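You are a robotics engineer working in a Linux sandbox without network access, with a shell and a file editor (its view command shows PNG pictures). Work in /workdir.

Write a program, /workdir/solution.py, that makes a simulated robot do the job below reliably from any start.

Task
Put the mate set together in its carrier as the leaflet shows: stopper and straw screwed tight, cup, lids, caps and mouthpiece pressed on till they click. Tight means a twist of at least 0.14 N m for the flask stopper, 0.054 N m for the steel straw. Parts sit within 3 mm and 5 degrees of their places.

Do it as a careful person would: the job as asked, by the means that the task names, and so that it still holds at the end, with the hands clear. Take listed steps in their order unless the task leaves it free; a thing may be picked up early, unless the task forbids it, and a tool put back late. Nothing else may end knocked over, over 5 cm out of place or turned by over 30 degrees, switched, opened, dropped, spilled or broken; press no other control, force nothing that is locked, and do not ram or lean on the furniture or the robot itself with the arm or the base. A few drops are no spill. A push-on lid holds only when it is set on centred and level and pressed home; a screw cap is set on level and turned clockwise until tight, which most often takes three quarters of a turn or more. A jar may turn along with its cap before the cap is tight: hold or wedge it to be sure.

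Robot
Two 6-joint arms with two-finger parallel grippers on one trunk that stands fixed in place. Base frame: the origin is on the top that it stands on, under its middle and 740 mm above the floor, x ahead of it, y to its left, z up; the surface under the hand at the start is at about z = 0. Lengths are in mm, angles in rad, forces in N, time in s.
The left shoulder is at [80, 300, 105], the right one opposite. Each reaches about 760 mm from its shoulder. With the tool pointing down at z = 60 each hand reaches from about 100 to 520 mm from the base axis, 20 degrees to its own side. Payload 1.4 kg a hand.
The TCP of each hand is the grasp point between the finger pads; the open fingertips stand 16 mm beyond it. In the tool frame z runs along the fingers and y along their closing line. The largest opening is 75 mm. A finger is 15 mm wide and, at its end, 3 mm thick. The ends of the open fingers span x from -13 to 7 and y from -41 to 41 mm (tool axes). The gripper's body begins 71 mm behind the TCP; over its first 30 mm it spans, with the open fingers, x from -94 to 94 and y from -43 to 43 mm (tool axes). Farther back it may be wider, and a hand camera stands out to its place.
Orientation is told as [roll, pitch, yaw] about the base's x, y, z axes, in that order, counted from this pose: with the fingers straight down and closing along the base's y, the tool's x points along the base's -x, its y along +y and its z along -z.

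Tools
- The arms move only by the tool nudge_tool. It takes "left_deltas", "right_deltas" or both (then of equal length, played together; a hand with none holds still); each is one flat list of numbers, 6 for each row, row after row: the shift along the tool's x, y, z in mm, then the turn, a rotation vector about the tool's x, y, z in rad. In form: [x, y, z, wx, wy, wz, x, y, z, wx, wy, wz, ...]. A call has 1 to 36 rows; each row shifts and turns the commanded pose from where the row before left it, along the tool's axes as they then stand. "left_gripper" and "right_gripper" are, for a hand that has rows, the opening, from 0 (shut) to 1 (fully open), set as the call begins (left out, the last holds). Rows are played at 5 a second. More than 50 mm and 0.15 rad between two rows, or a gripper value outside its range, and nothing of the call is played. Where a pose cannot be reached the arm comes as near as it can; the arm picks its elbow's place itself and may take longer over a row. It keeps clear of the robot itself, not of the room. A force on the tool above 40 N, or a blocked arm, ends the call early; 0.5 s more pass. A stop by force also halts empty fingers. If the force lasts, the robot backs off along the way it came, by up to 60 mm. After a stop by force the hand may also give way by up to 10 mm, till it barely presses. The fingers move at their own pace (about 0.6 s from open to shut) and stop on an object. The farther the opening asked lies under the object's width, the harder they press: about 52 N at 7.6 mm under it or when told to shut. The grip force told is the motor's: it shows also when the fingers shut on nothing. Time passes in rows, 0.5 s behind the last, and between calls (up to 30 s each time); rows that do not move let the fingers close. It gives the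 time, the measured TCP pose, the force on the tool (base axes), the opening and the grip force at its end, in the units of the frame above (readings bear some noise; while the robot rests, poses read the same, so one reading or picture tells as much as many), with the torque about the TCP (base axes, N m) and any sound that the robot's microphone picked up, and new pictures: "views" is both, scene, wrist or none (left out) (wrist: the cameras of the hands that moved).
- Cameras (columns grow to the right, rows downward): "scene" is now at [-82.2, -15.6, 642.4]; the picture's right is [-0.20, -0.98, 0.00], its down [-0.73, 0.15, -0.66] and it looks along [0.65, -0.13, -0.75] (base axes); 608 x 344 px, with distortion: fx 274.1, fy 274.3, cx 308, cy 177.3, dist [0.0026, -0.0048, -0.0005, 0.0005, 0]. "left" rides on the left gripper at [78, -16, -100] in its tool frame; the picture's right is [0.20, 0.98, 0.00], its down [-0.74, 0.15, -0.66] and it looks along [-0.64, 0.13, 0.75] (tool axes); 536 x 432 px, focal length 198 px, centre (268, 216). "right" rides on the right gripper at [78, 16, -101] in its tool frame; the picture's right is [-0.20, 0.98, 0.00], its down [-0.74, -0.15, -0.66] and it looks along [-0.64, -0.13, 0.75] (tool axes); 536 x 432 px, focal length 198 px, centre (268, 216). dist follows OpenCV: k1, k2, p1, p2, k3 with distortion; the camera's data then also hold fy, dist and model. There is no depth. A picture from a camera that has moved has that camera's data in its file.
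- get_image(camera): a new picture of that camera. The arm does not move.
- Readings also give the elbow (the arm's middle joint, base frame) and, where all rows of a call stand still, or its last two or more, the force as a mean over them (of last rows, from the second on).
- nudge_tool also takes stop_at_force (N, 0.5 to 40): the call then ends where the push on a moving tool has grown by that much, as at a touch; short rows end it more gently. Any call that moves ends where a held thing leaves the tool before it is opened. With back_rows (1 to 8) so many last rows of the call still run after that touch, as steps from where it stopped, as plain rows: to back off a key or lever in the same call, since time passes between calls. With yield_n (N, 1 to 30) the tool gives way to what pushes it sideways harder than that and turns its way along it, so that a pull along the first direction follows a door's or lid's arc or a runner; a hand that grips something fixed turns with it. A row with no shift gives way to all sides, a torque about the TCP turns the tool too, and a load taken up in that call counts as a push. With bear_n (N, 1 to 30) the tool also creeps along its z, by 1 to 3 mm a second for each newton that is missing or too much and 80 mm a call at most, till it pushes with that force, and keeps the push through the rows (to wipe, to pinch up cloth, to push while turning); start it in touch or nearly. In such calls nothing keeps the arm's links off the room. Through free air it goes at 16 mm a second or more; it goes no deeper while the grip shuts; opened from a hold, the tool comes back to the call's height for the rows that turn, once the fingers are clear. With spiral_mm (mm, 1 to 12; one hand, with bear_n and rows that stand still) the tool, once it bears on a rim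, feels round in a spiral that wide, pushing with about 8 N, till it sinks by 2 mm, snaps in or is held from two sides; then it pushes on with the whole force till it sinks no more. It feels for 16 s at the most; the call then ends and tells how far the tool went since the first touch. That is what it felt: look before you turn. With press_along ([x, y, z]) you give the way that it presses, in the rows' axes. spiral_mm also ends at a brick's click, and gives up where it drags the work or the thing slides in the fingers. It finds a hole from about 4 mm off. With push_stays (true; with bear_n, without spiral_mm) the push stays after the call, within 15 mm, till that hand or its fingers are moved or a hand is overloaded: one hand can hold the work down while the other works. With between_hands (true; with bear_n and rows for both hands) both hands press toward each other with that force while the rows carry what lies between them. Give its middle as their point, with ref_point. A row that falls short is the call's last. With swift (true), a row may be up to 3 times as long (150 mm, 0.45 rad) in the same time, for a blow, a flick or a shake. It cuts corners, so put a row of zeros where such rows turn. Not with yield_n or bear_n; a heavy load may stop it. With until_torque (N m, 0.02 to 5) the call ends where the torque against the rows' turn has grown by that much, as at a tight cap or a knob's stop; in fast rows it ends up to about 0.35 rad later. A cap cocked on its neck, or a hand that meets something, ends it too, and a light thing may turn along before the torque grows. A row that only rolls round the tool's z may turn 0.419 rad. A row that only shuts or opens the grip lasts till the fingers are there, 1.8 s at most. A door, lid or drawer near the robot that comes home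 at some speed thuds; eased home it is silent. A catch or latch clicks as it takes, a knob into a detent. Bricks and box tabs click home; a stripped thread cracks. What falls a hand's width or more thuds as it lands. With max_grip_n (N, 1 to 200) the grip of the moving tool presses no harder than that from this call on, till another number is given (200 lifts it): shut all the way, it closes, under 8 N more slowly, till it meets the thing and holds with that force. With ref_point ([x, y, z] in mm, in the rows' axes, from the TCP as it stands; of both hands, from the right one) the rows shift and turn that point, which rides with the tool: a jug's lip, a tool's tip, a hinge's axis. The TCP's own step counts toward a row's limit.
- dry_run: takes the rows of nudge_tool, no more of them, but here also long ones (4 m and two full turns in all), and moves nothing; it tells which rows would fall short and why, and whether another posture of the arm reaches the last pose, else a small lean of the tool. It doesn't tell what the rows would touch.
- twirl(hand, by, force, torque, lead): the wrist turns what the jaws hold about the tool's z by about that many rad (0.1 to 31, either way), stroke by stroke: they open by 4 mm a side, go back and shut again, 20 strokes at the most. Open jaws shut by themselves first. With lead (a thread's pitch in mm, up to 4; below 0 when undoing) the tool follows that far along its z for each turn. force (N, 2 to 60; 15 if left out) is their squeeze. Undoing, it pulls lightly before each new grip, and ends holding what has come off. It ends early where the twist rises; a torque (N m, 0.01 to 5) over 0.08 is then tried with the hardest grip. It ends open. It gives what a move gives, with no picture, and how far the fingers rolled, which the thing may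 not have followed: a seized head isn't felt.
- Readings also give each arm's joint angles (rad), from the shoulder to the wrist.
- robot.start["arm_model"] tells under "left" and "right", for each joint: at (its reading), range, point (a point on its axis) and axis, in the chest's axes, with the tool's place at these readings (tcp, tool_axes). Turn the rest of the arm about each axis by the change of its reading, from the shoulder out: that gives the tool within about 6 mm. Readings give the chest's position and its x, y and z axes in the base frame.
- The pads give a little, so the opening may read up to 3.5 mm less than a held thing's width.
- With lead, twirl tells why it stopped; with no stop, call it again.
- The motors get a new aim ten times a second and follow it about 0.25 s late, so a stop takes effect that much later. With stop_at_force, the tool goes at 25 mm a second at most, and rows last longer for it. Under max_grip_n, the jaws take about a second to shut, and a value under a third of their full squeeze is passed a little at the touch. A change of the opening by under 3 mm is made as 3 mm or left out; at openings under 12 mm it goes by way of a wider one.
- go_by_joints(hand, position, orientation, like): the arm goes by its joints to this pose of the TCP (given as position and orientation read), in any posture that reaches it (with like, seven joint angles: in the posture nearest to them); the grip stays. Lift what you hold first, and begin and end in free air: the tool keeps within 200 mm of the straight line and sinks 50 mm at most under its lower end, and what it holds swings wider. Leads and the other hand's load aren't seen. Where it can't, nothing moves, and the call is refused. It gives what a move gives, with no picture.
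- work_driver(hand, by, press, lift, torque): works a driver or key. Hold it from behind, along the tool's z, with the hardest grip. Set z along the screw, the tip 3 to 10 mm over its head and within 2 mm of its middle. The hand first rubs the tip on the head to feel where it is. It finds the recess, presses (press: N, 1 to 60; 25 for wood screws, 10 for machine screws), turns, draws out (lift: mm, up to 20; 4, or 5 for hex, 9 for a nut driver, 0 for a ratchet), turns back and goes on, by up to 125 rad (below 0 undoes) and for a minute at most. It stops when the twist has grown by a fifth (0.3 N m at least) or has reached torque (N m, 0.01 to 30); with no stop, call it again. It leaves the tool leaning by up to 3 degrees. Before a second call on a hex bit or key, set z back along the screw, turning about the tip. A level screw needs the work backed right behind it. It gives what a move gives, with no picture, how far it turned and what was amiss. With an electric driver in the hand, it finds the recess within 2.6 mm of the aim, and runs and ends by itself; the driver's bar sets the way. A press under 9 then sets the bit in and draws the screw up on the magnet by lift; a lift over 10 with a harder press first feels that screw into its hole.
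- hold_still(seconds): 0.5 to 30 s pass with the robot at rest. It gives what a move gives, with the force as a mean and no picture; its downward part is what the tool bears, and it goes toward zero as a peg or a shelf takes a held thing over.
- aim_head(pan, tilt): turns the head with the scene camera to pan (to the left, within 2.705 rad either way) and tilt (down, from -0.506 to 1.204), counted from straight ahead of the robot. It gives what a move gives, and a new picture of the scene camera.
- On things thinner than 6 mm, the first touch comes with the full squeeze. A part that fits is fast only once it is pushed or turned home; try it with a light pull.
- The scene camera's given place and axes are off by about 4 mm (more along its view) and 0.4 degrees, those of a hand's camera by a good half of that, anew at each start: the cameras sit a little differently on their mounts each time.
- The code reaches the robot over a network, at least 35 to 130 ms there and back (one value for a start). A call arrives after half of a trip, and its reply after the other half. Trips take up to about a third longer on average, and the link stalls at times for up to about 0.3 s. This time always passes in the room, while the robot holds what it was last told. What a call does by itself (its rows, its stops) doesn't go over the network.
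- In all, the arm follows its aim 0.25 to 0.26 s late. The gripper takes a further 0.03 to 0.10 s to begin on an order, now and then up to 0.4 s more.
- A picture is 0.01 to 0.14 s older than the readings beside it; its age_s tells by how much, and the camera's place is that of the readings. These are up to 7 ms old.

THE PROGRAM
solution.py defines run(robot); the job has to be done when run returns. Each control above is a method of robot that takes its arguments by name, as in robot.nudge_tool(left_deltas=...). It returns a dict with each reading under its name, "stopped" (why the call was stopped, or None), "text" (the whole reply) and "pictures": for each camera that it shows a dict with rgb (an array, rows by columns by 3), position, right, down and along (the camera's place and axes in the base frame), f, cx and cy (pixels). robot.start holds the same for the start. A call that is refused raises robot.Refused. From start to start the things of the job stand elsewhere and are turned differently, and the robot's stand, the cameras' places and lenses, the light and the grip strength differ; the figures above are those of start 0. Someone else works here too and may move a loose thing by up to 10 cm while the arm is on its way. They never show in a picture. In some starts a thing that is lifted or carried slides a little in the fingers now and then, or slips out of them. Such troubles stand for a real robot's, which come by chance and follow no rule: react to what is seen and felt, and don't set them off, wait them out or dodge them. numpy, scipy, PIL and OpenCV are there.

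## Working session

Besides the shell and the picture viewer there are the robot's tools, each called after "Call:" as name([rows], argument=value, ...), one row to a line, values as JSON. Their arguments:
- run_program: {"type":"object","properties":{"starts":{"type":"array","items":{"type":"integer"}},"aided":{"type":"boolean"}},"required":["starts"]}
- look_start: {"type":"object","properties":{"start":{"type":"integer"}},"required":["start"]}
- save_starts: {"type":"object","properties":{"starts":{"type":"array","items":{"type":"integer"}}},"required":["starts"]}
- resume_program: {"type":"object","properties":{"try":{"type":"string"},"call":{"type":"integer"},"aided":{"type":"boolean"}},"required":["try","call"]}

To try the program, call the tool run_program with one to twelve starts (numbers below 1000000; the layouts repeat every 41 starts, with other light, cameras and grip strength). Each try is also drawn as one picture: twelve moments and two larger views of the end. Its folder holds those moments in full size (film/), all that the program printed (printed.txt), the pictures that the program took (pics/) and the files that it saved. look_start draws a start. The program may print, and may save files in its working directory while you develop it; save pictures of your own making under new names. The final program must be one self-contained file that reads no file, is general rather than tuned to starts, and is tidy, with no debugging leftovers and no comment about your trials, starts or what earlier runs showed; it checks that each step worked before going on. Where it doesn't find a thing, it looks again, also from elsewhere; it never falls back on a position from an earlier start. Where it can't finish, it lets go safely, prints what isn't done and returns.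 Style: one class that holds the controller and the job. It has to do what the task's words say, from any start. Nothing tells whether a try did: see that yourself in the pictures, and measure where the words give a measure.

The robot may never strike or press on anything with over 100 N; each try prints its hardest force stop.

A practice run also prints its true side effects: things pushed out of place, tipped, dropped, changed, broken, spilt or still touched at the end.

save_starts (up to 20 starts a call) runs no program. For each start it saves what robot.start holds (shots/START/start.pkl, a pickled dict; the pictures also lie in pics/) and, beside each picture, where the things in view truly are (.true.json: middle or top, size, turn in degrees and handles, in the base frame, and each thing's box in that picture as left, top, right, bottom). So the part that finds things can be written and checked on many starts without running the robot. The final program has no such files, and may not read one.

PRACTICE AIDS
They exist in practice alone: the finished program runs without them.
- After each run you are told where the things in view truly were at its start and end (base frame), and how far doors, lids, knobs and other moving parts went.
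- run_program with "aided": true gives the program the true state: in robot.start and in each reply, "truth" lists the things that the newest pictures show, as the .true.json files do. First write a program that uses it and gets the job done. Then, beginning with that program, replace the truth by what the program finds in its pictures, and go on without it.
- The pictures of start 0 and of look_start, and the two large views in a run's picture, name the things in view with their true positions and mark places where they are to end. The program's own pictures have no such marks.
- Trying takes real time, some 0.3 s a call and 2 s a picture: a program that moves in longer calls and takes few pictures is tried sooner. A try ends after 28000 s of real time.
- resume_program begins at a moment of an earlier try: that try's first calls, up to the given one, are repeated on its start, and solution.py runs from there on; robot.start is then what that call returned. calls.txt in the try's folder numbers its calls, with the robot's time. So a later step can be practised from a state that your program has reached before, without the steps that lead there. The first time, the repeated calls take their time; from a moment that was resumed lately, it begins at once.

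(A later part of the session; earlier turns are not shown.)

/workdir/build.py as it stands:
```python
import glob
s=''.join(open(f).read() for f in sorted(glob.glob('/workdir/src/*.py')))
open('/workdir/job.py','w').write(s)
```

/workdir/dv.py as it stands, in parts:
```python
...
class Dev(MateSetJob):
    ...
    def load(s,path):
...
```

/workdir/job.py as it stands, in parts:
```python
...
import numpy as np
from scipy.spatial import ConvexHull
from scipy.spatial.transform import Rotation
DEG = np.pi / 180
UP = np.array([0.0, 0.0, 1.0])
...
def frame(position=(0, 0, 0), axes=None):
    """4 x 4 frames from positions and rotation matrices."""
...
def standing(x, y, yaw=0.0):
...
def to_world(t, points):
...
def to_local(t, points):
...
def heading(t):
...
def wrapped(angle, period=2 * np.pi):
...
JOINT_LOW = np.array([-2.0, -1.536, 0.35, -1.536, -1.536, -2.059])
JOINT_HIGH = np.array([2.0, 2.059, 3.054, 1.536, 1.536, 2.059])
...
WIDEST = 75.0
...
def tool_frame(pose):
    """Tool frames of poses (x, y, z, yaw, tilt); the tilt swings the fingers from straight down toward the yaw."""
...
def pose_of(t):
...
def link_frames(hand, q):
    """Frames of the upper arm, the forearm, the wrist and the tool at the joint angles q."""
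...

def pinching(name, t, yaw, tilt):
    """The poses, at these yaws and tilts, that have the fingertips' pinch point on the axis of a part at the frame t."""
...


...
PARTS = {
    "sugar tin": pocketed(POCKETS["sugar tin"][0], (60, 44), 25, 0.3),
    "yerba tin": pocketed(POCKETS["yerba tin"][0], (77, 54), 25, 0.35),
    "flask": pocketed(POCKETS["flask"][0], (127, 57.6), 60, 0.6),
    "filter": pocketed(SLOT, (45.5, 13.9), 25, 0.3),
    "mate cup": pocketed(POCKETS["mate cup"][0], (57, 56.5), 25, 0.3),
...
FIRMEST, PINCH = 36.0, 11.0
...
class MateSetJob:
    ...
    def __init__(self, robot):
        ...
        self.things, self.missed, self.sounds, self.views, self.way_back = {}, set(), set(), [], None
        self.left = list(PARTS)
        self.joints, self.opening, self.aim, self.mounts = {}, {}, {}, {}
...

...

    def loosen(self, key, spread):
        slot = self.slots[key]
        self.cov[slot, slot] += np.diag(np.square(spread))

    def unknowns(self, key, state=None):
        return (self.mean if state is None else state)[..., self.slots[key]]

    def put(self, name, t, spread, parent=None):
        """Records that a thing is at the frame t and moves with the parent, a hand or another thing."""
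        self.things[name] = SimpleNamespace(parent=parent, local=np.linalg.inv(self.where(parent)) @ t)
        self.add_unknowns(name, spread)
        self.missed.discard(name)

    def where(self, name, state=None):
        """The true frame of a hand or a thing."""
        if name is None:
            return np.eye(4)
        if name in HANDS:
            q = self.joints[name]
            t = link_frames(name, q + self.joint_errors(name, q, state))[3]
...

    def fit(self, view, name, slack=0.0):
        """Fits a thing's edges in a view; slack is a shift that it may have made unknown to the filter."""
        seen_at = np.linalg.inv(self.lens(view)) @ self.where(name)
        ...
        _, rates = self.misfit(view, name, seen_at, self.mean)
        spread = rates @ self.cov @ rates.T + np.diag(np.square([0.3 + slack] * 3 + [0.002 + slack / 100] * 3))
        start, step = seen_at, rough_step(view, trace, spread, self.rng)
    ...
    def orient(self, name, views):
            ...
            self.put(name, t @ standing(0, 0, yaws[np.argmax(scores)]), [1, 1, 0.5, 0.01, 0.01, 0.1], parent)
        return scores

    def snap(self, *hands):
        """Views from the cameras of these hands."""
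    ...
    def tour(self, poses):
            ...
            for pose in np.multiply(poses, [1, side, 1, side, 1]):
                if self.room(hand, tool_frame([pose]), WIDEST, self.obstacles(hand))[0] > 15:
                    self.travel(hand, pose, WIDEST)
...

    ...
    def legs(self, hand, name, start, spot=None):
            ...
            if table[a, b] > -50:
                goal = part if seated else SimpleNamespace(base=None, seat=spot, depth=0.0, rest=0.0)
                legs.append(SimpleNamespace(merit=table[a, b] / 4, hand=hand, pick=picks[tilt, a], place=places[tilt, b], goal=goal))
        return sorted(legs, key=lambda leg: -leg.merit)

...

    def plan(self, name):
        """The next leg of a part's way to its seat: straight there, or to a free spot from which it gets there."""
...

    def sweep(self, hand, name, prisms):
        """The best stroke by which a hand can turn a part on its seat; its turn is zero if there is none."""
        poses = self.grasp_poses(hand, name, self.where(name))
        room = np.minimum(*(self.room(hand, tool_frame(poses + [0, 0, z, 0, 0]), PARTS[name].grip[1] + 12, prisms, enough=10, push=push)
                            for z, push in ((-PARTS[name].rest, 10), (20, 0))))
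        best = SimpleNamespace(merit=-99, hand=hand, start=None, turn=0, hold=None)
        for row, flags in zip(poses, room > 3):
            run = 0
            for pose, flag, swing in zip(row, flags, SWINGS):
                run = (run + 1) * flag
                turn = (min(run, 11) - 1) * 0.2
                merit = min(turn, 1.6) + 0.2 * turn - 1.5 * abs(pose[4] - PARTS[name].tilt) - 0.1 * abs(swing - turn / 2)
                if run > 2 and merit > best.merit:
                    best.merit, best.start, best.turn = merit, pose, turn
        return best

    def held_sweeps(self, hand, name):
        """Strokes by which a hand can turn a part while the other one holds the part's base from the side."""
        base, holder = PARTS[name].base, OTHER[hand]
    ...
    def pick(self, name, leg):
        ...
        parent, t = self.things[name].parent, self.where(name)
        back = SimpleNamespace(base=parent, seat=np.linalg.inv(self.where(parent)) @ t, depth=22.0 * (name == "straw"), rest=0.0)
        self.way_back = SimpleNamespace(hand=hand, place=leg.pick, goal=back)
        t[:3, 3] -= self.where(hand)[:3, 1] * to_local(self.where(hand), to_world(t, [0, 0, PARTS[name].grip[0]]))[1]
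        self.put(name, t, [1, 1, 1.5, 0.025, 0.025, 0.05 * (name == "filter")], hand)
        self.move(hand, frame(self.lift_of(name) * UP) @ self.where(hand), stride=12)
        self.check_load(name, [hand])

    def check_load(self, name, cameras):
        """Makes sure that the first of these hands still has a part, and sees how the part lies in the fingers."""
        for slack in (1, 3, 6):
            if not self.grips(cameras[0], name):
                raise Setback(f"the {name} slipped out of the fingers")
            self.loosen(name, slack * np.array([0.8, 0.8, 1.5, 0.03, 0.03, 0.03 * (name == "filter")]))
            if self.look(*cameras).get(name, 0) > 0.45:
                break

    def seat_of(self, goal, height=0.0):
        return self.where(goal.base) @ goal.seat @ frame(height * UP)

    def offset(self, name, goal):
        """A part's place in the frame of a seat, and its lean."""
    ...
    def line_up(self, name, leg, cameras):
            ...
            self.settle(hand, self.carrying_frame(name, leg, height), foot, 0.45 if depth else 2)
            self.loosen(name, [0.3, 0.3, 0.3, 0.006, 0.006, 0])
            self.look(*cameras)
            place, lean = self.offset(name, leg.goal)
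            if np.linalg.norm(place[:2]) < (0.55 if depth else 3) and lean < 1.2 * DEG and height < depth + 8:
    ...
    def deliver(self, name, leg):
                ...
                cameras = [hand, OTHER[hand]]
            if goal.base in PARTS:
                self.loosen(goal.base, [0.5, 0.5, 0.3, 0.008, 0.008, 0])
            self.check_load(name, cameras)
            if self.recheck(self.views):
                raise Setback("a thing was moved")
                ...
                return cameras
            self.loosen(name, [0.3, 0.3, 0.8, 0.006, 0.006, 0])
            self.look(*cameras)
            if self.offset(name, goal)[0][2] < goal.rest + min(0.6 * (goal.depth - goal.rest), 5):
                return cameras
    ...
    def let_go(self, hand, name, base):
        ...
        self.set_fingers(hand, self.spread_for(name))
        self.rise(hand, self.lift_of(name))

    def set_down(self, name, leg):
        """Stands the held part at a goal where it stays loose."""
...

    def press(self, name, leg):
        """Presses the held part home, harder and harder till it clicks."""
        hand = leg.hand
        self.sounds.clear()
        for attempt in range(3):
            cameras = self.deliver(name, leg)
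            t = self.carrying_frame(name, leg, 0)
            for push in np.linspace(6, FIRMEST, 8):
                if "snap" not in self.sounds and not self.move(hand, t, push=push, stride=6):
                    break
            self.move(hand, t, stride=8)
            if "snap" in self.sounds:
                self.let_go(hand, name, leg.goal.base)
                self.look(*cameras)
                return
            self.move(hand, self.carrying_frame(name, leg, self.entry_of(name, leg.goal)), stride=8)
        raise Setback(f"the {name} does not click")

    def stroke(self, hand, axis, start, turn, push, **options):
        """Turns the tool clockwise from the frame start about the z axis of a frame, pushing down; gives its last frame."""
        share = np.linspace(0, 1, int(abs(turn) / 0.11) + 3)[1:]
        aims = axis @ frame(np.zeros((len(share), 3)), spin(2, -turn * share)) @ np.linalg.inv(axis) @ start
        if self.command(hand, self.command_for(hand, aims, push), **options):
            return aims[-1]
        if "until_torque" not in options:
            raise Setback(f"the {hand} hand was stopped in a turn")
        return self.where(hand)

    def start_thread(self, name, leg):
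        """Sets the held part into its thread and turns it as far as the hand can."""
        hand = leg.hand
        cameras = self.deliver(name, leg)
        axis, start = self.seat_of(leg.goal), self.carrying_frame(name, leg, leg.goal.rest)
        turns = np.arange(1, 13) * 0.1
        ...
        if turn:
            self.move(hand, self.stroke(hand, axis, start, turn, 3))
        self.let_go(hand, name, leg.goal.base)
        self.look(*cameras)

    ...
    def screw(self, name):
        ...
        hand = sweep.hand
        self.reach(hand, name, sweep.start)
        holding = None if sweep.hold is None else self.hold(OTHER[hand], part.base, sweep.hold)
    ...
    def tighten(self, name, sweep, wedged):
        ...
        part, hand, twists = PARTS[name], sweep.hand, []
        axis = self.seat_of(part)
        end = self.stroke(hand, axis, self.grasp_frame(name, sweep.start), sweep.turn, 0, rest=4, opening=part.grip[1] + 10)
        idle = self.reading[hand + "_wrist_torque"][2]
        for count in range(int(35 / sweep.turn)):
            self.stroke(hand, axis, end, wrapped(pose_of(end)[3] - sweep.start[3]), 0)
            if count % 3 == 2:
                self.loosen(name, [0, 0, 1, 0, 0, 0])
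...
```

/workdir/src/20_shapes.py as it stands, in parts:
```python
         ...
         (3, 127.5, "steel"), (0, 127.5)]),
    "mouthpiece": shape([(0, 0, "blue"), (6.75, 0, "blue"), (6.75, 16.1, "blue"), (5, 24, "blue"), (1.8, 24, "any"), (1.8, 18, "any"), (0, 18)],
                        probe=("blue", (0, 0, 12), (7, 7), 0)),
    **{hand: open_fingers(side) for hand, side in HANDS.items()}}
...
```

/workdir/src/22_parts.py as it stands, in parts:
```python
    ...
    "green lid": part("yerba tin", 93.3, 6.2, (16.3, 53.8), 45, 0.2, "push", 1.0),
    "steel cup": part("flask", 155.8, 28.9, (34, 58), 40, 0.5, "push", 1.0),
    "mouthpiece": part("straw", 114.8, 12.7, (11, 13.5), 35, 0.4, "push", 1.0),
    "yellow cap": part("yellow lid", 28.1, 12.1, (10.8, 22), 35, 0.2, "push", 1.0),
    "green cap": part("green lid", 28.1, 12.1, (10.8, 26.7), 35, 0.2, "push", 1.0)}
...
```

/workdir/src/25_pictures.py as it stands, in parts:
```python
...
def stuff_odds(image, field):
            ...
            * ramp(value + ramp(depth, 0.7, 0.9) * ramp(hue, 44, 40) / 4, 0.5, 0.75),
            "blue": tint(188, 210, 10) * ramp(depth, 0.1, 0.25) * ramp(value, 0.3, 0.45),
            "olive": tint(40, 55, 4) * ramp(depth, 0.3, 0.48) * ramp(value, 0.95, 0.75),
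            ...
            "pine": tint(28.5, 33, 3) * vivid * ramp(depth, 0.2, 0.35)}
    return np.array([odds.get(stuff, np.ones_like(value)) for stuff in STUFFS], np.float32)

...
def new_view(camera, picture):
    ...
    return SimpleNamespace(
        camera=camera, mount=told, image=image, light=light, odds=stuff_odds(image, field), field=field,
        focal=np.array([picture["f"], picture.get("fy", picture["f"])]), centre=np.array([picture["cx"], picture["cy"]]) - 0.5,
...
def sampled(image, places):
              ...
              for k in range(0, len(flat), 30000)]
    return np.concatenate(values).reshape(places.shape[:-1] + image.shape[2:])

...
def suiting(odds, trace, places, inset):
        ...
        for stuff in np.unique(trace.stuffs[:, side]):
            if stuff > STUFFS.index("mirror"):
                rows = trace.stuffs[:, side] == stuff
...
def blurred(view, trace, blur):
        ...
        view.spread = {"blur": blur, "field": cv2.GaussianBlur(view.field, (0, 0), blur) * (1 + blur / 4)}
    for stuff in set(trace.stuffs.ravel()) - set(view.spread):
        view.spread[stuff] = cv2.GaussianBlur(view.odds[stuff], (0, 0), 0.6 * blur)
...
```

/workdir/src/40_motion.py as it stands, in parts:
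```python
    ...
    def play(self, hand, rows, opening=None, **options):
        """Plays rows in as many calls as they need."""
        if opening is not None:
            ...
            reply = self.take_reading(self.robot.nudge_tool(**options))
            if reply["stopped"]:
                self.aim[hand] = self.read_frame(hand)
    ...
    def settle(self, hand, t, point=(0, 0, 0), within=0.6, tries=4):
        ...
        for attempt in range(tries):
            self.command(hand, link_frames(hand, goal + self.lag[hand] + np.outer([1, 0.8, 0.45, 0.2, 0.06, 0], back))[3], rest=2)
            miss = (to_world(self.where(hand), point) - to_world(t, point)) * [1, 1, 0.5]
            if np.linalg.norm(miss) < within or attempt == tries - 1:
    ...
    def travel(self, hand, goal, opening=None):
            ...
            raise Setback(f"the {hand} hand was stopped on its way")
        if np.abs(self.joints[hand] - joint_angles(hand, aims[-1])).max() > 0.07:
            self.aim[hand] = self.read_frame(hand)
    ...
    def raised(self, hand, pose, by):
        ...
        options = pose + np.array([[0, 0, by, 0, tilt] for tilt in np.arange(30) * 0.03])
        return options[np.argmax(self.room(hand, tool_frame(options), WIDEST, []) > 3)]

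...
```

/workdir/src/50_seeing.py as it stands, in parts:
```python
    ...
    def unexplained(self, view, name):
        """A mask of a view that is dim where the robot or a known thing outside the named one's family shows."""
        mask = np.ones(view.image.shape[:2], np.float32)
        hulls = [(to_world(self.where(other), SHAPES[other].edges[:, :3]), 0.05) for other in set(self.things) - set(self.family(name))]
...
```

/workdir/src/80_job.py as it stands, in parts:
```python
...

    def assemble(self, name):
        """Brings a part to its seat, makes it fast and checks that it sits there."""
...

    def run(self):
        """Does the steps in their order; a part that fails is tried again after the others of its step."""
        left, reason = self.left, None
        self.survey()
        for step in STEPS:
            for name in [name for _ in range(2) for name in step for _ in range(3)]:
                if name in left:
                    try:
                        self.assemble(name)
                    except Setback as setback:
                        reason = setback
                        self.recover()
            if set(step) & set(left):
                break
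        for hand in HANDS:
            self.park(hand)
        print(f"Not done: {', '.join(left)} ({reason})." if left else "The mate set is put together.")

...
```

```bash
cd /workdir; cat > t9.py <<'E'
from vz import *
ims=[];L=[]
for run in ['023_start0','023_start1','023_start2','023_start3','024_start0','024_start4','024_start6','024_start7']:
    k=0;fs=[]
    for f in files(run,0,999):
        d=pickle.load(open(f,'rb'))[0]
        if 'mouthpiece' in d['things'] and d['things']['mouthpiece'].parent in HANDS: fs.append(f)
    for f in fs[:1]+fs[3:7]:
        J,v=state(f);name='mouthpiece'
        c=to_local(v.lens,to_world(J.where(name),[[0,0,8]]));h=30*150/c[0,2]
        c=pixels(v,c)[0];k=100/h;M=np.array([[k,0,100-k*c[0]],[0,k,100-k*c[1]]]);im=cv2.warpAffine(v.rgb,M,(200,200),flags=cv2.INTER_CUBIC)
        im=(255*(im/255.)**0.7).astype(np.uint8)
        F=J.fit(v,name)
        if F:
            for p,a in zip(F.trace.at,F.agreeing): cv2.circle(im,tuple((M@[*p,1]).round().astype(int).tolist()),1,(0,255,0) if a>.5 else (255,0,0),-1)
        ims.append(im[::-1,::-1].copy());L.append(run[2:3]+run[-1]+f.split('/')[-1][2:-4]+(' %.2f'%F.support if F else ''))
mont(ims,'v/a.png',8,1,L)
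E
python t9.py
```

```text
(no output)
```

View /workdir/v/a.png

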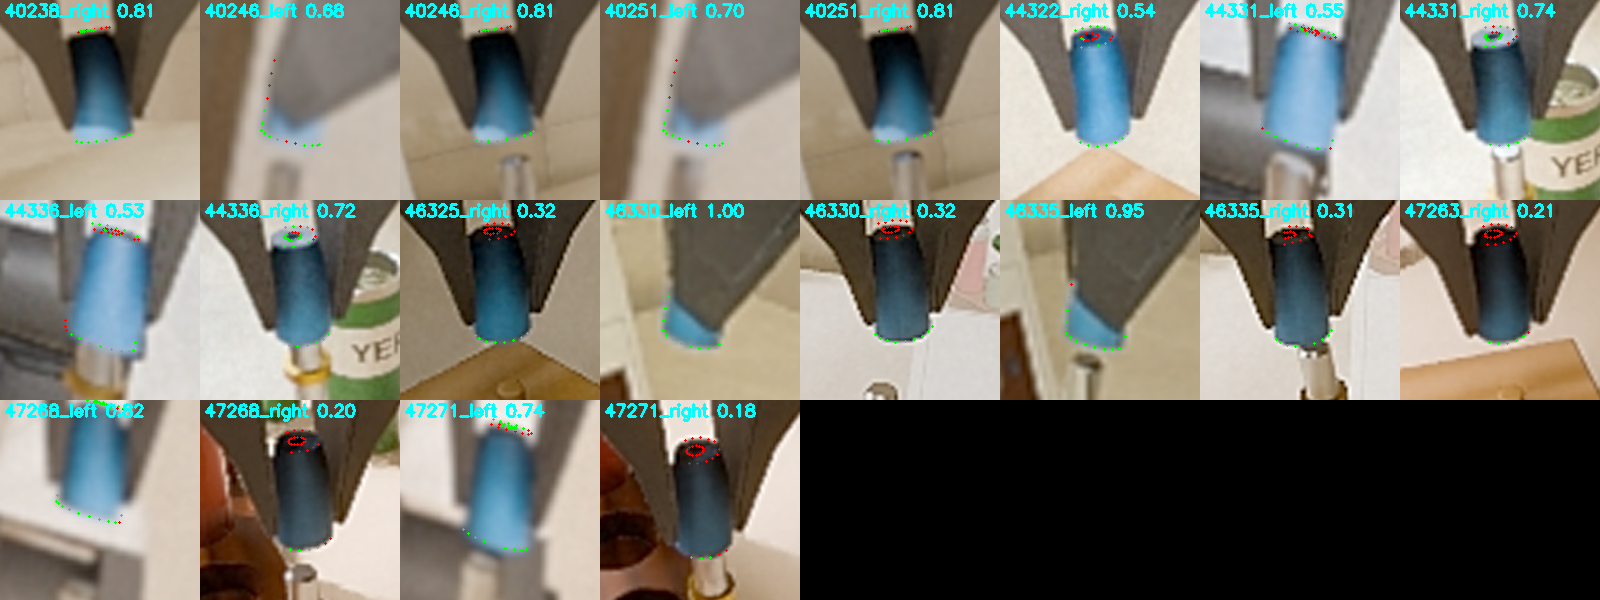

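```bash
cd /workdir; cp -r src src_ctx8; python - <<'E'
import re
def sub(f,a,b,n=1):
    s=open('src/'+f).read();assert s.count(a)>=1,(f,a);assert n==0 or s.count(a)==n,(f,a,s.count(a));open('src/'+f,'w').write(s.replace(a,b))
# shapes / parts
sub('20_shapes.py','''shape([(0, 0, "blue"), (6.75, 0, "blue"), (6.75, 16.1, "blue"), (5, 24, "blue"), (1.8, 24, "any"), (1.8, 18, "any"), (0, 18)],
                        probe=("blue", (0, 0, 12), (7, 7), 0)),''','''shape([(0, 0, "blue"), (6.75, 0, "blue"), (6.75, 16.1, "blue"), (5, 24, "steel"), (0, 24)],
                        probe=("blue", (0, 0, 12), (7, 7), 0)),''')
sub('25_pictures.py','ramp(depth, 0.1, 0.25) * ramp(value, 0.3, 0.45)','ramp(depth, 0.1, 0.25) * ramp(value, 0.1, 0.35)')
sub('25_pictures.py','''    return np.array([odds.get(stuff, np.ones_like(value)) for stuff in STUFFS], np.float32)''','''    return {STUFFS.index(stuff): (255.4 * share).astype(np.uint8) for stuff, share in odds.items()}''')
sub('25_pictures.py','''    return np.concatenate(values).reshape(places.shape[:-1] + image.shape[2:])''','''    return np.concatenate(values).reshape(places.shape[:-1] + image.shape[2:]) / np.float32(255 if image.dtype == np.uint8 else 1)''')
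sub('25_pictures.py','if stuff > STUFFS.index("mirror"):','if stuff in odds:')
sub('25_pictures.py','for stuff in set(trace.stuffs.ravel()) - set(view.spread):','for stuff in set(trace.stuffs.ravel()) & set(view.odds) - set(view.spread):')
sub('25_pictures.py','camera=camera, mount=told, image=image, light=light,','camera=camera, mount=told, light=light,')
sub('50_seeing.py','view.image.shape[:2]','view.light.shape[:2]',2)
sub('22_parts.py','part("flask", 155.8, 28.9,','part("flask", 157.0, 27.7,')
sub('22_parts.py','(11, 13.5), 35, 0.4, "push", 1.0)','(11, 13.5), 35, 0.4, "push", 9.0)')
sub('22_parts.py','lid", 28.1, 12.1,','lid", 29.0, 11.2,',2)
E
grep -n "image" replay.py | head; cat t5.py r2.sh
```

```text
5:    im=cv2.resize(view.image.clip(0,255).astype(np.uint8),None,fx=scale,fy=scale,interpolation=cv2.INTER_CUBIC)
from t2 import *
def put(J,n,t):
    if n=='holder' and abs(wrapped(heading(t)-heading(T[n])))>1.5: t=t@standing(0,0,np.pi)
    J.put(n,t,[5,5,.05,0,0,(.02 if n!='filter' else .5)*(len(SHAPES[n].blocks)>0)])
    if n=='holder':
        J.put('straw',t@frame([0,0,8]),[.5,.5,.5,.04,.04,0],'holder');J.put('mouthpiece',t@frame([0,-50,30]),[.5,.5,.5,.02,.02,0],'holder')
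def show(s,n,c,T,tag):
    errs=[(sc,np.linalg.norm(t[:2,3]-T[n][:2,3]),wrapped(heading(t)-heading(T[n]),np.pi if n=='filter' else 2*np.pi)/DEG) for sc,t in c]
    bad=not errs or errs[0][1]>(20 if tag=='A' else 12) or (n=='carrier' and abs(errs[0][2])>20)
    print(s,tag,'%-10s'%n,' '.join('%.2f/%.0f'%e[:2]+('/%.0f'%e[2] if SHAPES[n].blocks else '') for e in errs[:4]),'<<<<'*int(bad))
for s in map(int,sys.argv[1:]):
    D,J,T=load(s);views=[];t0=time.time()
    for e in D['log'][:6]:
        J.take_reading(e['r'])
        if e['tag']=='start':
            for h in HANDS:
                v=J.view_from(h,e['r']['pictures'][h]);J.absorb(v,h,J.fit(v,h))
        views.append(J.view_from('scene',e['r']['pictures']['scene']))
    for n in ORDER[:10]:
        c=J.candidates(n,views);show(s,n,c,T,'A')
        if c and c[0][0]>.6: put(J,n,c[0][1])
    for v in views[3:]: J.observe(v)
    for v in views: v.lens=J.lens(v)
    for e in D['log'][6:]:
        J.take_reading(e['r']);h=e['cams'][0];v=J.view_from(h,e['r']['pictures'][h]);F=J.observe(v);views.append(v)
        print(s,h,' '.join('%s:%d/%.2f/%.1f'%(n[:8],f.count,f.support,f.surprise)+'!'*int(not f.good) for n,f in F.items()))
    for n in ORDER:
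        c=J.candidates(n,views);show(s,n,c,T,'B')
        if c and (n not in J.things or np.linalg.norm((c[0][1]-J.where(n))[:2,3])>12): put(J,n,c[0][1])
    print(s,'err',' '.join('%.1f'%np.linalg.norm((J.where(n)-T[n])[:2,3]) for n in J.things))
    print(time.time()-t0)
export OMP_NUM_THREADS=1
python $1 1 4 7 11 13 > o1.txt 2>&1 & python $1 14 19 22 29 37 > o2.txt 2>&1; wait; grep -h -A0 -E '<<<|Error|line' o1.txt o2.txt; grep -h -v ' ' o1.txt
```

```bash
cd /workdir; cat > ed.py <<'E'
def sub(f,a,b,n=1):
    import glob
    f=glob.glob('/workdir/src/%s*'%f)[0];s=open(f).read();assert s.count(a)>=1,(f,a);assert n==0 or s.count(a)==n,(f,a,s.count(a));open(f,'w').write(s.replace(a,b))
def method(f,name,new):
    """replaces a whole method"""
    import glob,re
    f=glob.glob('/workdir/src/%s*'%f)[0];s=open(f).read()
    m=re.search(r'^    def %s\(.*?(?=^    def |^    # ---|^def |\Z)'%name,s,re.S|re.M);assert m,name
    old=m.group(0);tail=old[len(old.rstrip('\n')):]
    open(f,'w').write(s[:m.start()]+(new.strip('\n')+tail if new.strip() else '')+s[m.end():])
E
sed -i 's/cv2.resize(view.image.clip(0,255).astype(np.uint8)/cv2.resize((255*view.light**(1\/2.2)).clip(0,255).astype(np.uint8)/' replay.py
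python - <<'E'
from ed import *
sub('40','''        """Plays rows in as many calls as they need."""''','''        """Plays rows in as many calls as they need; tells whether all were played."""''')
sub('40','''            if reply["stopped"]:''','''            if reply["stopped"] or "out of reach" in reply["text"]:''')
sub('40','''            self.command(hand, link_frames(hand, goal + self.lag[hand] + np.outer([1, 0.8, 0.45, 0.2, 0.06, 0], back))[3], rest=2)
''','''            way = goal + self.lag[hand] + np.outer([1, 0.8, 0.45, 0.2, 0.06, 0], back)
            if not self.command(hand, link_frames(hand, way.clip(JOINT_LOW, JOINT_HIGH))[3], rest=2):
                raise Setback(f"the {hand} hand was stopped short of its place")
''')
sub('40','''np.argmax(self.room(hand, tool_frame(options), WIDEST, []) > 3)]''','''np.argmax(self.room(hand, tool_frame(options), WIDEST, [], enough=3))]''')
sub('40','.max() > 0.07:','.max() > 0.06:')
method('30','loosen','''
    def loosen(self, key, spread):
        """Adds a spread, or a covariance, to that of some unknowns."""
        slot = self.slots[key]
        self.cov[slot, slot] += spread if np.ndim(spread) == 2 else np.diag(np.square(spread))

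    def loosen_stack(self, name):
        """Allows for the part at the bottom of a stack having shifted or leaned in its pocket."""
        while name in PARTS and PARTS[name].base != "carrier":
            name = PARTS[name].base
        if name in PARTS:
            self.loosen(name, [0.5, 0.5, 0.3] + [0.02 if name == "filter" else 0.008] * 2 + [0])

    def slip_spread(self, name, slip):
        """The covariance of a held part that may have slid between the pads and swung about their closing line."""
        closing = self.where(self.things[name].parent)[:3, 1] @ self.where(name)[:3, :3]
        along = np.outer(closing, closing)
        return block_diag((0.3 + slip) ** 2 * (np.eye(3) - 0.9 * along), (0.025 * slip) ** 2 * (along + 0.05 * np.eye(3)))
''')
sub('10','from scipy.spatial import ConvexHull','from scipy.linalg import block_diag\nfrom scipy.spatial import ConvexHull')
sub('50','''    def fit(self, view, name, slack=0.0):
        """Fits a thing's edges in a view; slack is a shift that it may have made unknown to the filter."""''','''    def fit(self, view, name, slack=0.0):
        """Fits a thing's edges in a view; slack is the covariance of a move that the filter does not know of."""''')
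sub('50','''np.diag(np.square([0.3 + slack] * 3 + [0.002 + slack / 100] * 3))''','''np.diag(np.square([0.3] * 3 + [0.002] * 3)) + slack''')
sub('50','''parent)
        return scores
''','''parent)
''')
sub('50','''                if self.room(hand, tool_frame([pose]), WIDEST, self.obstacles(hand))[0] > 15:''','''                if self.room(hand, tool_frame([pose]), WIDEST, self.obstacles(hand))[0] > 15 and self.passes(hand, pose):''')
method('55','sweep','''
    def sweep(self, hand, name, prisms):
        """The best stroke by which a hand can turn a part on its seat, with a pose at which the hand can come and go."""
        poses, part = self.grasp_poses(hand, name, self.where(name)), PARTS[name]
        low, high, over = (self.room(hand, tool_frame(poses + [0, 0, z, 0, 0]), self.spread_for(name), prisms, enough=10, push=push) > 3
                           for z, push in ((-part.rest, 10), (14, 0), (self.lift_of(name) + 3, 0)))
        best = SimpleNamespace(merit=-99, hand=hand, start=None, entry=None, turn=0, hold=None)
        for tilt, row in enumerate(poses):
            run, extra = 0, np.where(over[tilt:tilt + 4].any(0), over[tilt:tilt + 4].argmax(0), 999)
            for last, flag in enumerate(low[tilt] & high[tilt]):
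                run = min(run + 1, 11) * flag
                turn, entry = (run - 1) * 0.2, min(range(last, last - run, -1), key=lambda k: extra[k], default=last)
                merit = (min(turn, 1.6) + 0.2 * turn - 1.5 * abs(TILTS[tilt] - part.tilt) - 0.1 * abs(SWINGS[last] - turn / 2)
                         - 0.1 * extra[entry])
                if run > 2 and merit > best.merit:
                    best.merit, best.start, best.entry, best.turn = merit, row[last], row[entry], turn
        return best
''')
sub('55','''                goal = part if seated else SimpleNamespace(base=None, seat=spot, depth=0.0, rest=0.0)
''','''                goal = part if seated else resting_place(None, spot)
''')
sub('55','''    def plan(self, name):''','''    def ways_down(self, hand, name):
        """Legs by which a hand can stand the part that it holds on the table."""
        tilt, legs = np.argmin(np.abs(TILTS - pose_of(self.where(hand))[4])), []
        for spot in self.free_spots(name):
            poses, merits = (table[tilt] for table in self.grasp_merits(hand, name, spot))
            if merits.max() > -50:
                legs.append(SimpleNamespace(hand=hand, place=poses[np.argmax(merits)], goal=resting_place(None, spot)))
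        return legs

    def plan(self, name):''')
sub('22','''def pinching(''','''def resting_place(base, seat, depth=0.0):
    return SimpleNamespace(base=base, seat=seat, depth=depth, rest=0.0)


def pinching(''')
method('60','look','''
    def look(self, *hands, views=None):
        """Updates the estimate from the hands' cameras; gives, for each thing, the best support that it found."""
        self.views, support = views or self.snap(*hands), {}
        for view in self.views:
            for name, fit in self.observe(view).items():
                support[name] = max(support.get(name, 0), fit.support)
        return support
''')
sub('60','''        back = SimpleNamespace(base=parent, seat=np.linalg.inv(self.where(parent)) @ t, depth=22.0 * (name == "straw"), rest=0.0)
''','''        depth = PARTS[name].depth if parent == PARTS[name].base else {"straw": 22.0, "mouthpiece": 8.0}.get(name, 0.0) * (parent == "holder")
        back = resting_place(parent, np.linalg.inv(self.where(parent)) @ t, depth)
''')
sub('60','''        self.put(name, t, [1, 1, 1.5, 0.025, 0.025, 0.05 * (name == "filter")], hand)''','''        self.put(name, t, [0.7, 0.7, 1, 0.012, 0.012, 0.05 * (name == "filter")], hand)''')
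method('60','check_load','''
    def check_load(self, name, cameras):
        """Makes sure that the first of these hands still has a part, and sees whether it has slid in the fingers."""
        def merit(slip):
            fits = [self.fit(view, name, self.slip_spread(name, slip)) for view in views]
            return np.mean([fit.support for fit in fits if fit] or [0]) - 0.03 * slip

        views = self.snap(*cameras)
        if not self.grips(cameras[0], name):
            raise Setback(f"the {name} slipped out of the fingers")
        self.loosen(name, self.slip_spread(name, max((0.3, 3, 7), key=merit)))
        self.look(views=views)
''')
sub('60','''            self.loosen(name, [0.3, 0.3, 0.3, 0.006, 0.006, 0])
            self.look(*cameras)
''','''            self.check_load(name, cameras)
''')
sub('60','''            if goal.base in PARTS:
                self.loosen(goal.base, [0.5, 0.5, 0.3, 0.008, 0.008, 0])
''','''            self.loosen_stack(goal.base)
''')
sub('60','''            self.loosen(name, [0.3, 0.3, 0.8, 0.006, 0.006, 0])
            self.look(*cameras)
''','''            self.loosen_stack(goal.base)
            self.check_load(name, cameras)
''')
method('60','let_go','''
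    def let_go(self, hand, name, base, t=None):
        """Opens the fingers round a part, which from then on moves with the base, and draws the hand up."""
        self.lag[hand] = np.zeros(6)
        self.move(hand, self.where(hand))
        self.put(name, self.where(name) if t is None else t, [0.8, 0.8, 1.5, 0.02, 0.02, 0.05 * (name == "filter")], base)
        self.loosen_stack(base)
        self.set_fingers(hand, self.spread_for(name))
        self.rise(hand, self.lift_of(name))
''')
method('60','press','''
    def press(self, name, leg):
        """Presses the held part home, harder and harder till it clicks."""
        hand, goal = leg.hand, leg.goal
        self.sounds.clear()
        for attempt in range(3):
            cameras = self.deliver(name, leg)
            for push in np.linspace(6, FIRMEST, 11):
                height = max(self.offset(name, goal)[0][2] - 1.5, 0)
                if "snap" in self.sounds or not self.move(hand, self.carrying_frame(name, leg, height), push=push, stride=6):
                    break
            self.move(hand, self.carrying_frame(name, leg, 0), stride=8)
            if "snap" in self.sounds:
                self.let_go(hand, name, goal.base, self.seat_of(goal))
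                self.look(*cameras)
                return
            self.move(hand, self.carrying_frame(name, leg, self.entry_of(name, goal)), stride=8)
        raise Setback(f"the {name} does not click")

    def straighten(self, name):
        """Grips a seated part that leans with the parts under it, and stands them upright."""
        options = [(merits.max(), hand, poses.reshape(-1, 5)[np.argmax(merits)])
                   for hand in HANDS for poses, merits in [self.grasp_merits(hand, name, self.where(name), True)]]
        _, hand, pose = max(options, key=lambda option: option[0])
        self.reach(hand, name, pose)
        self.set_fingers(hand, 0, max_grip_n=PARTS[name].squeeze)
        self.move(hand, tool_frame(pinching(name, self.place_of(name), *pose[3:])), stride=2, rest=3)
        self.set_fingers(hand, self.spread_for(name))
        self.rise(hand, self.lift_of(name))
        self.put("filter", self.place_of("filter") @ standing(0, 0, heading(np.linalg.inv(self.place_of("filter")) @ self.where("filter"))),
                 [0.7, 0.7, 0.3, 0.02, 0.02, 0.05], "carrier")
        self.look(hand)
''')
sub('60','''    def offset(self, name, goal):''','''    def place_of(self, name):
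        """The frame of a part when it and all under it sit exactly in their places."""
        return self.place_of(PARTS[name].base) @ PARTS[name].seat if name in PARTS else self.where(name)

    def offset(self, name, goal):''')
sub('60','self.reach(hand, name, sweep.start)','self.reach(hand, name, sweep.entry)')
sub('60','''        self.rise(hand, self.lift_of(name))
        self.loosen(part.base, [0.5, 0.5, 0.3, 0.008, 0.008, 0])
''','''        self.swing(hand, name, sweep.entry)
        self.rise(hand, self.lift_of(name))
        self.loosen_stack(name)
''')
sub('60','''    def start_thread(self''','''    def swing(self, hand, name, pose, **options):
        """Swings the open fingers round a part to the yaw of the pose."""
        turn = wrapped(pose_of(self.where(hand))[3] - pose[3])
        return self.stroke(hand, self.where(name), self.grasp_frame(name, pose + [0, 0, 0, turn, 0]), turn, 0, **options)

    def start_thread(self''')
sub('60','''        axis = self.seat_of(part)
        end = self.stroke(hand, axis, self.grasp_frame(name, sweep.start), sweep.turn, 0, rest=4, opening=part.grip[1] + 10)
''','''        self.swing(hand, name, sweep.start, opening=part.grip[1] + 10)
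        self.swing(hand, name, sweep.start - [0, 0, 0, sweep.turn, 0], rest=4)
''')
sub('60','''            self.stroke(hand, axis, end, wrapped(pose_of(end)[3] - sweep.start[3]), 0)
''','''            self.swing(hand, name, sweep.start)
''')
method('80','assemble','''
    def sits(self, name, within=2.8):
        """Whether a part is seen to be on its base, and near enough to its seat."""
        if name not in self.things or name in self.missed or self.things[name].parent != PARTS[name].base:
            return False
        place, lean = self.offset(name, PARTS[name])
        return np.linalg.norm(place) < within and lean < 4 * DEG

    def assemble(self, name):
        """Brings a part to its seat, makes it fast and checks that it sits there."""
        part = PARTS[name]
        for _ in range(4):
            self.find(name)
            if name in self.fastened or self.sits(name, 2.8 + part.rest * (part.fit == "screw")):
                break
            if name == "filter":
                self.orient(name, self.look_around(to_world(self.where(name), 22 * UP), 60, 120, 220, 0.35, 0.9))
            leg = self.plan(name)
            self.pick(name, leg)
            {"loose": self.set_down, "push": self.press, "screw": self.start_thread}[part.fit if leg.goal is part else "loose"](name, leg)
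            if leg.goal is part:
                break
        if part.fit == "screw":
            self.screw(name)
        if not self.sits(name):
            raise Setback(f"the {name} does not sit in its place")
        for _ in range(2):
            if name == "mouthpiece" and np.linalg.norm((self.where(name) - self.place_of(name))[:2, 3]) > 3:
                self.straighten(name)
        self.left.remove(name)
''')
method('80','recover','''
    def attempt(self, action, *arguments):
        """Tells whether an action went through, and notes why if it did not."""
        try:
            action(*arguments)
            return True
        except (Setback, self.robot.Refused) as setback:
            self.reason = setback
            return False

    def unload(self, hand):
        """Puts the part that a hand holds back where it came from, or else somewhere on the table."""
        name = self.held(hand)
        for leg in [self.way_back] * 2 + self.ways_down(hand, name)[:3]:
            if not self.grips(hand, name) or self.attempt(self.set_down, name, leg):
                break
            self.move(hand, frame(30 * UP) @ self.where(hand), stride=10)
        if self.held(hand):
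            if self.grips(hand, name):
                self.move(hand, frame(-self.where(name)[2, 3] * UP) @ self.where(hand), stride=8, stop_at_force=8)
            self.put(name, standing(*self.where(name)[:2, 3]), [8, 8, 0.05, 0, 0, 0])
            self.missed.add(name)

    def recover(self):
        """Empties the hands safely and takes them up."""
        for hand in sorted(HANDS, key=lambda hand: self.held(hand) is not None):
            if self.held(hand):
                self.unload(hand)
            if self.reading[hand + "_gripper_force"] > 3:
                self.set_fingers(hand, min(self.opening[hand] + 16, WIDEST))
            self.rise(hand, np.clip(270 - self.where(hand)[2, 3], 5, 70))
''')
method('80','run','''
    def run(self):
        """Does the steps in their order; a part that fails is tried again after the others of its step."""
        for _ in range(3):
            if self.attempt(self.survey):
                break
        for step in STEPS:
            for name in [name for _ in range(2) for name in step for _ in range(3)]:
                if name in self.left and not self.attempt(self.assemble, name):
                    self.attempt(self.recover)
            if set(step) & set(self.left):
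                break
        report = f"Not done: {', '.join(self.left)} ({self.reason})." if self.left else "The mate set is put together."
        for hand in HANDS:
            self.attempt(self.park, hand)
        print(report)
''')
sub('30','self.left = list(PARTS)','self.left, self.fastened, self.reason = list(PARTS), set(), None')
sub('60','''                self.let_go(hand, name, goal.base, self.seat_of(goal))
''','''                self.fastened.add(name)
                self.let_go(hand, name, goal.base, self.seat_of(goal))
''')
sub('60','''            self.move(hand, self.stroke(hand, axis, start, turn, 3))
''','''            self.move(hand, self.stroke(hand, axis, start, turn, 3))
        self.fastened.add(name)
''')
sub('80','''self.sits(name, 2.8 + part.rest * (part.fit == "screw"))''','self.sits(name)')
method('80','sits','''
    def sits(self, name):
        """Whether a part is seen to be on its base, at its seat."""
        if name not in self.things or name in self.missed or self.things[name].parent != PARTS[name].base:
            return False
        place, lean = self.offset(name, PARTS[name])
        return np.linalg.norm(place) < 2.8 and lean < 4 * DEG
''')
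E
python build.py; python -c "import job"; sed -n 1,80p src/80_job.py
```

```text
    # ------------------------------------------------------------------------------------------------------- the job

    def sits(self, name):
        """Whether a part is seen to be on its base, at its seat."""
        if name not in self.things or name in self.missed or self.things[name].parent != PARTS[name].base:
            return False
        place, lean = self.offset(name, PARTS[name])
        return np.linalg.norm(place) < 2.8 and lean < 4 * DEG

    def assemble(self, name):
        """Brings a part to its seat, makes it fast and checks that it sits there."""
        part = PARTS[name]
        for _ in range(4):
            self.find(name)
            if name in self.fastened or self.sits(name):
                break
            if name == "filter":
                self.orient(name, self.look_around(to_world(self.where(name), 22 * UP), 60, 120, 220, 0.35, 0.9))
            leg = self.plan(name)
            self.pick(name, leg)
            {"loose": self.set_down, "push": self.press, "screw": self.start_thread}[part.fit if leg.goal is part else "loose"](name, leg)
            if leg.goal is part:
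                break
        if part.fit == "screw":
            self.screw(name)
        if not self.sits(name):
            raise Setback(f"the {name} does not sit in its place")
        for _ in range(2):
            if name == "mouthpiece" and np.linalg.norm((self.where(name) - self.place_of(name))[:2, 3]) > 3:
                self.straighten(name)
        self.left.remove(name)

    def attempt(self, action, *arguments):
        """Tells whether an action went through, and notes why if it did not."""
        try:
            action(*arguments)
            return True
        except (Setback, self.robot.Refused) as setback:
            self.reason = setback
            return False

    def unload(self, hand):
        """Puts the part that a hand holds back where it came from, or else somewhere on the table."""
        name = self.held(hand)
        for leg in [self.way_back] * 2 + self.ways_down(hand, name)[:3]:
            if not self.grips(hand, name) or self.attempt(self.set_down, name, leg):
                break
            self.move(hand, frame(30 * UP) @ self.where(hand), stride=10)
        if self.held(hand):
            if self.grips(hand, name):
                self.move(hand, frame(-self.where(name)[2, 3] * UP) @ self.where(hand), stride=8, stop_at_force=8)
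            self.put(name, standing(*self.where(name)[:2, 3]), [8, 8, 0.05, 0, 0, 0])
            self.missed.add(name)

    def recover(self):
        """Empties the hands safely and takes them up."""
        for hand in sorted(HANDS, key=lambda hand: self.held(hand) is not None):
            if self.held(hand):
                self.unload(hand)
            if self.reading[hand + "_gripper_force"] > 3:
                self.set_fingers(hand, min(self.opening[hand] + 16, WIDEST))
            self.rise(hand, np.clip(270 - self.where(hand)[2, 3], 5, 70))

    def run(self):
        """Does the steps in their order; a part that fails is tried again after the others of its step."""
        for _ in range(3):
            if self.attempt(self.survey):
                break
        for step in STEPS:
            for name in [name for _ in range(2) for name in step for _ in range(3)]:
                if name in self.left and not self.attempt(self.assemble, name):
                    self.attempt(self.recover)
            if set(step) & set(self.left):
                break
        report = f"Not done: {', '.join(self.left)} ({self.reason})." if self.left else "The mate set is put together."
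        for hand in HANDS:
            self.attempt(self.park, hand)
        print(report)
```

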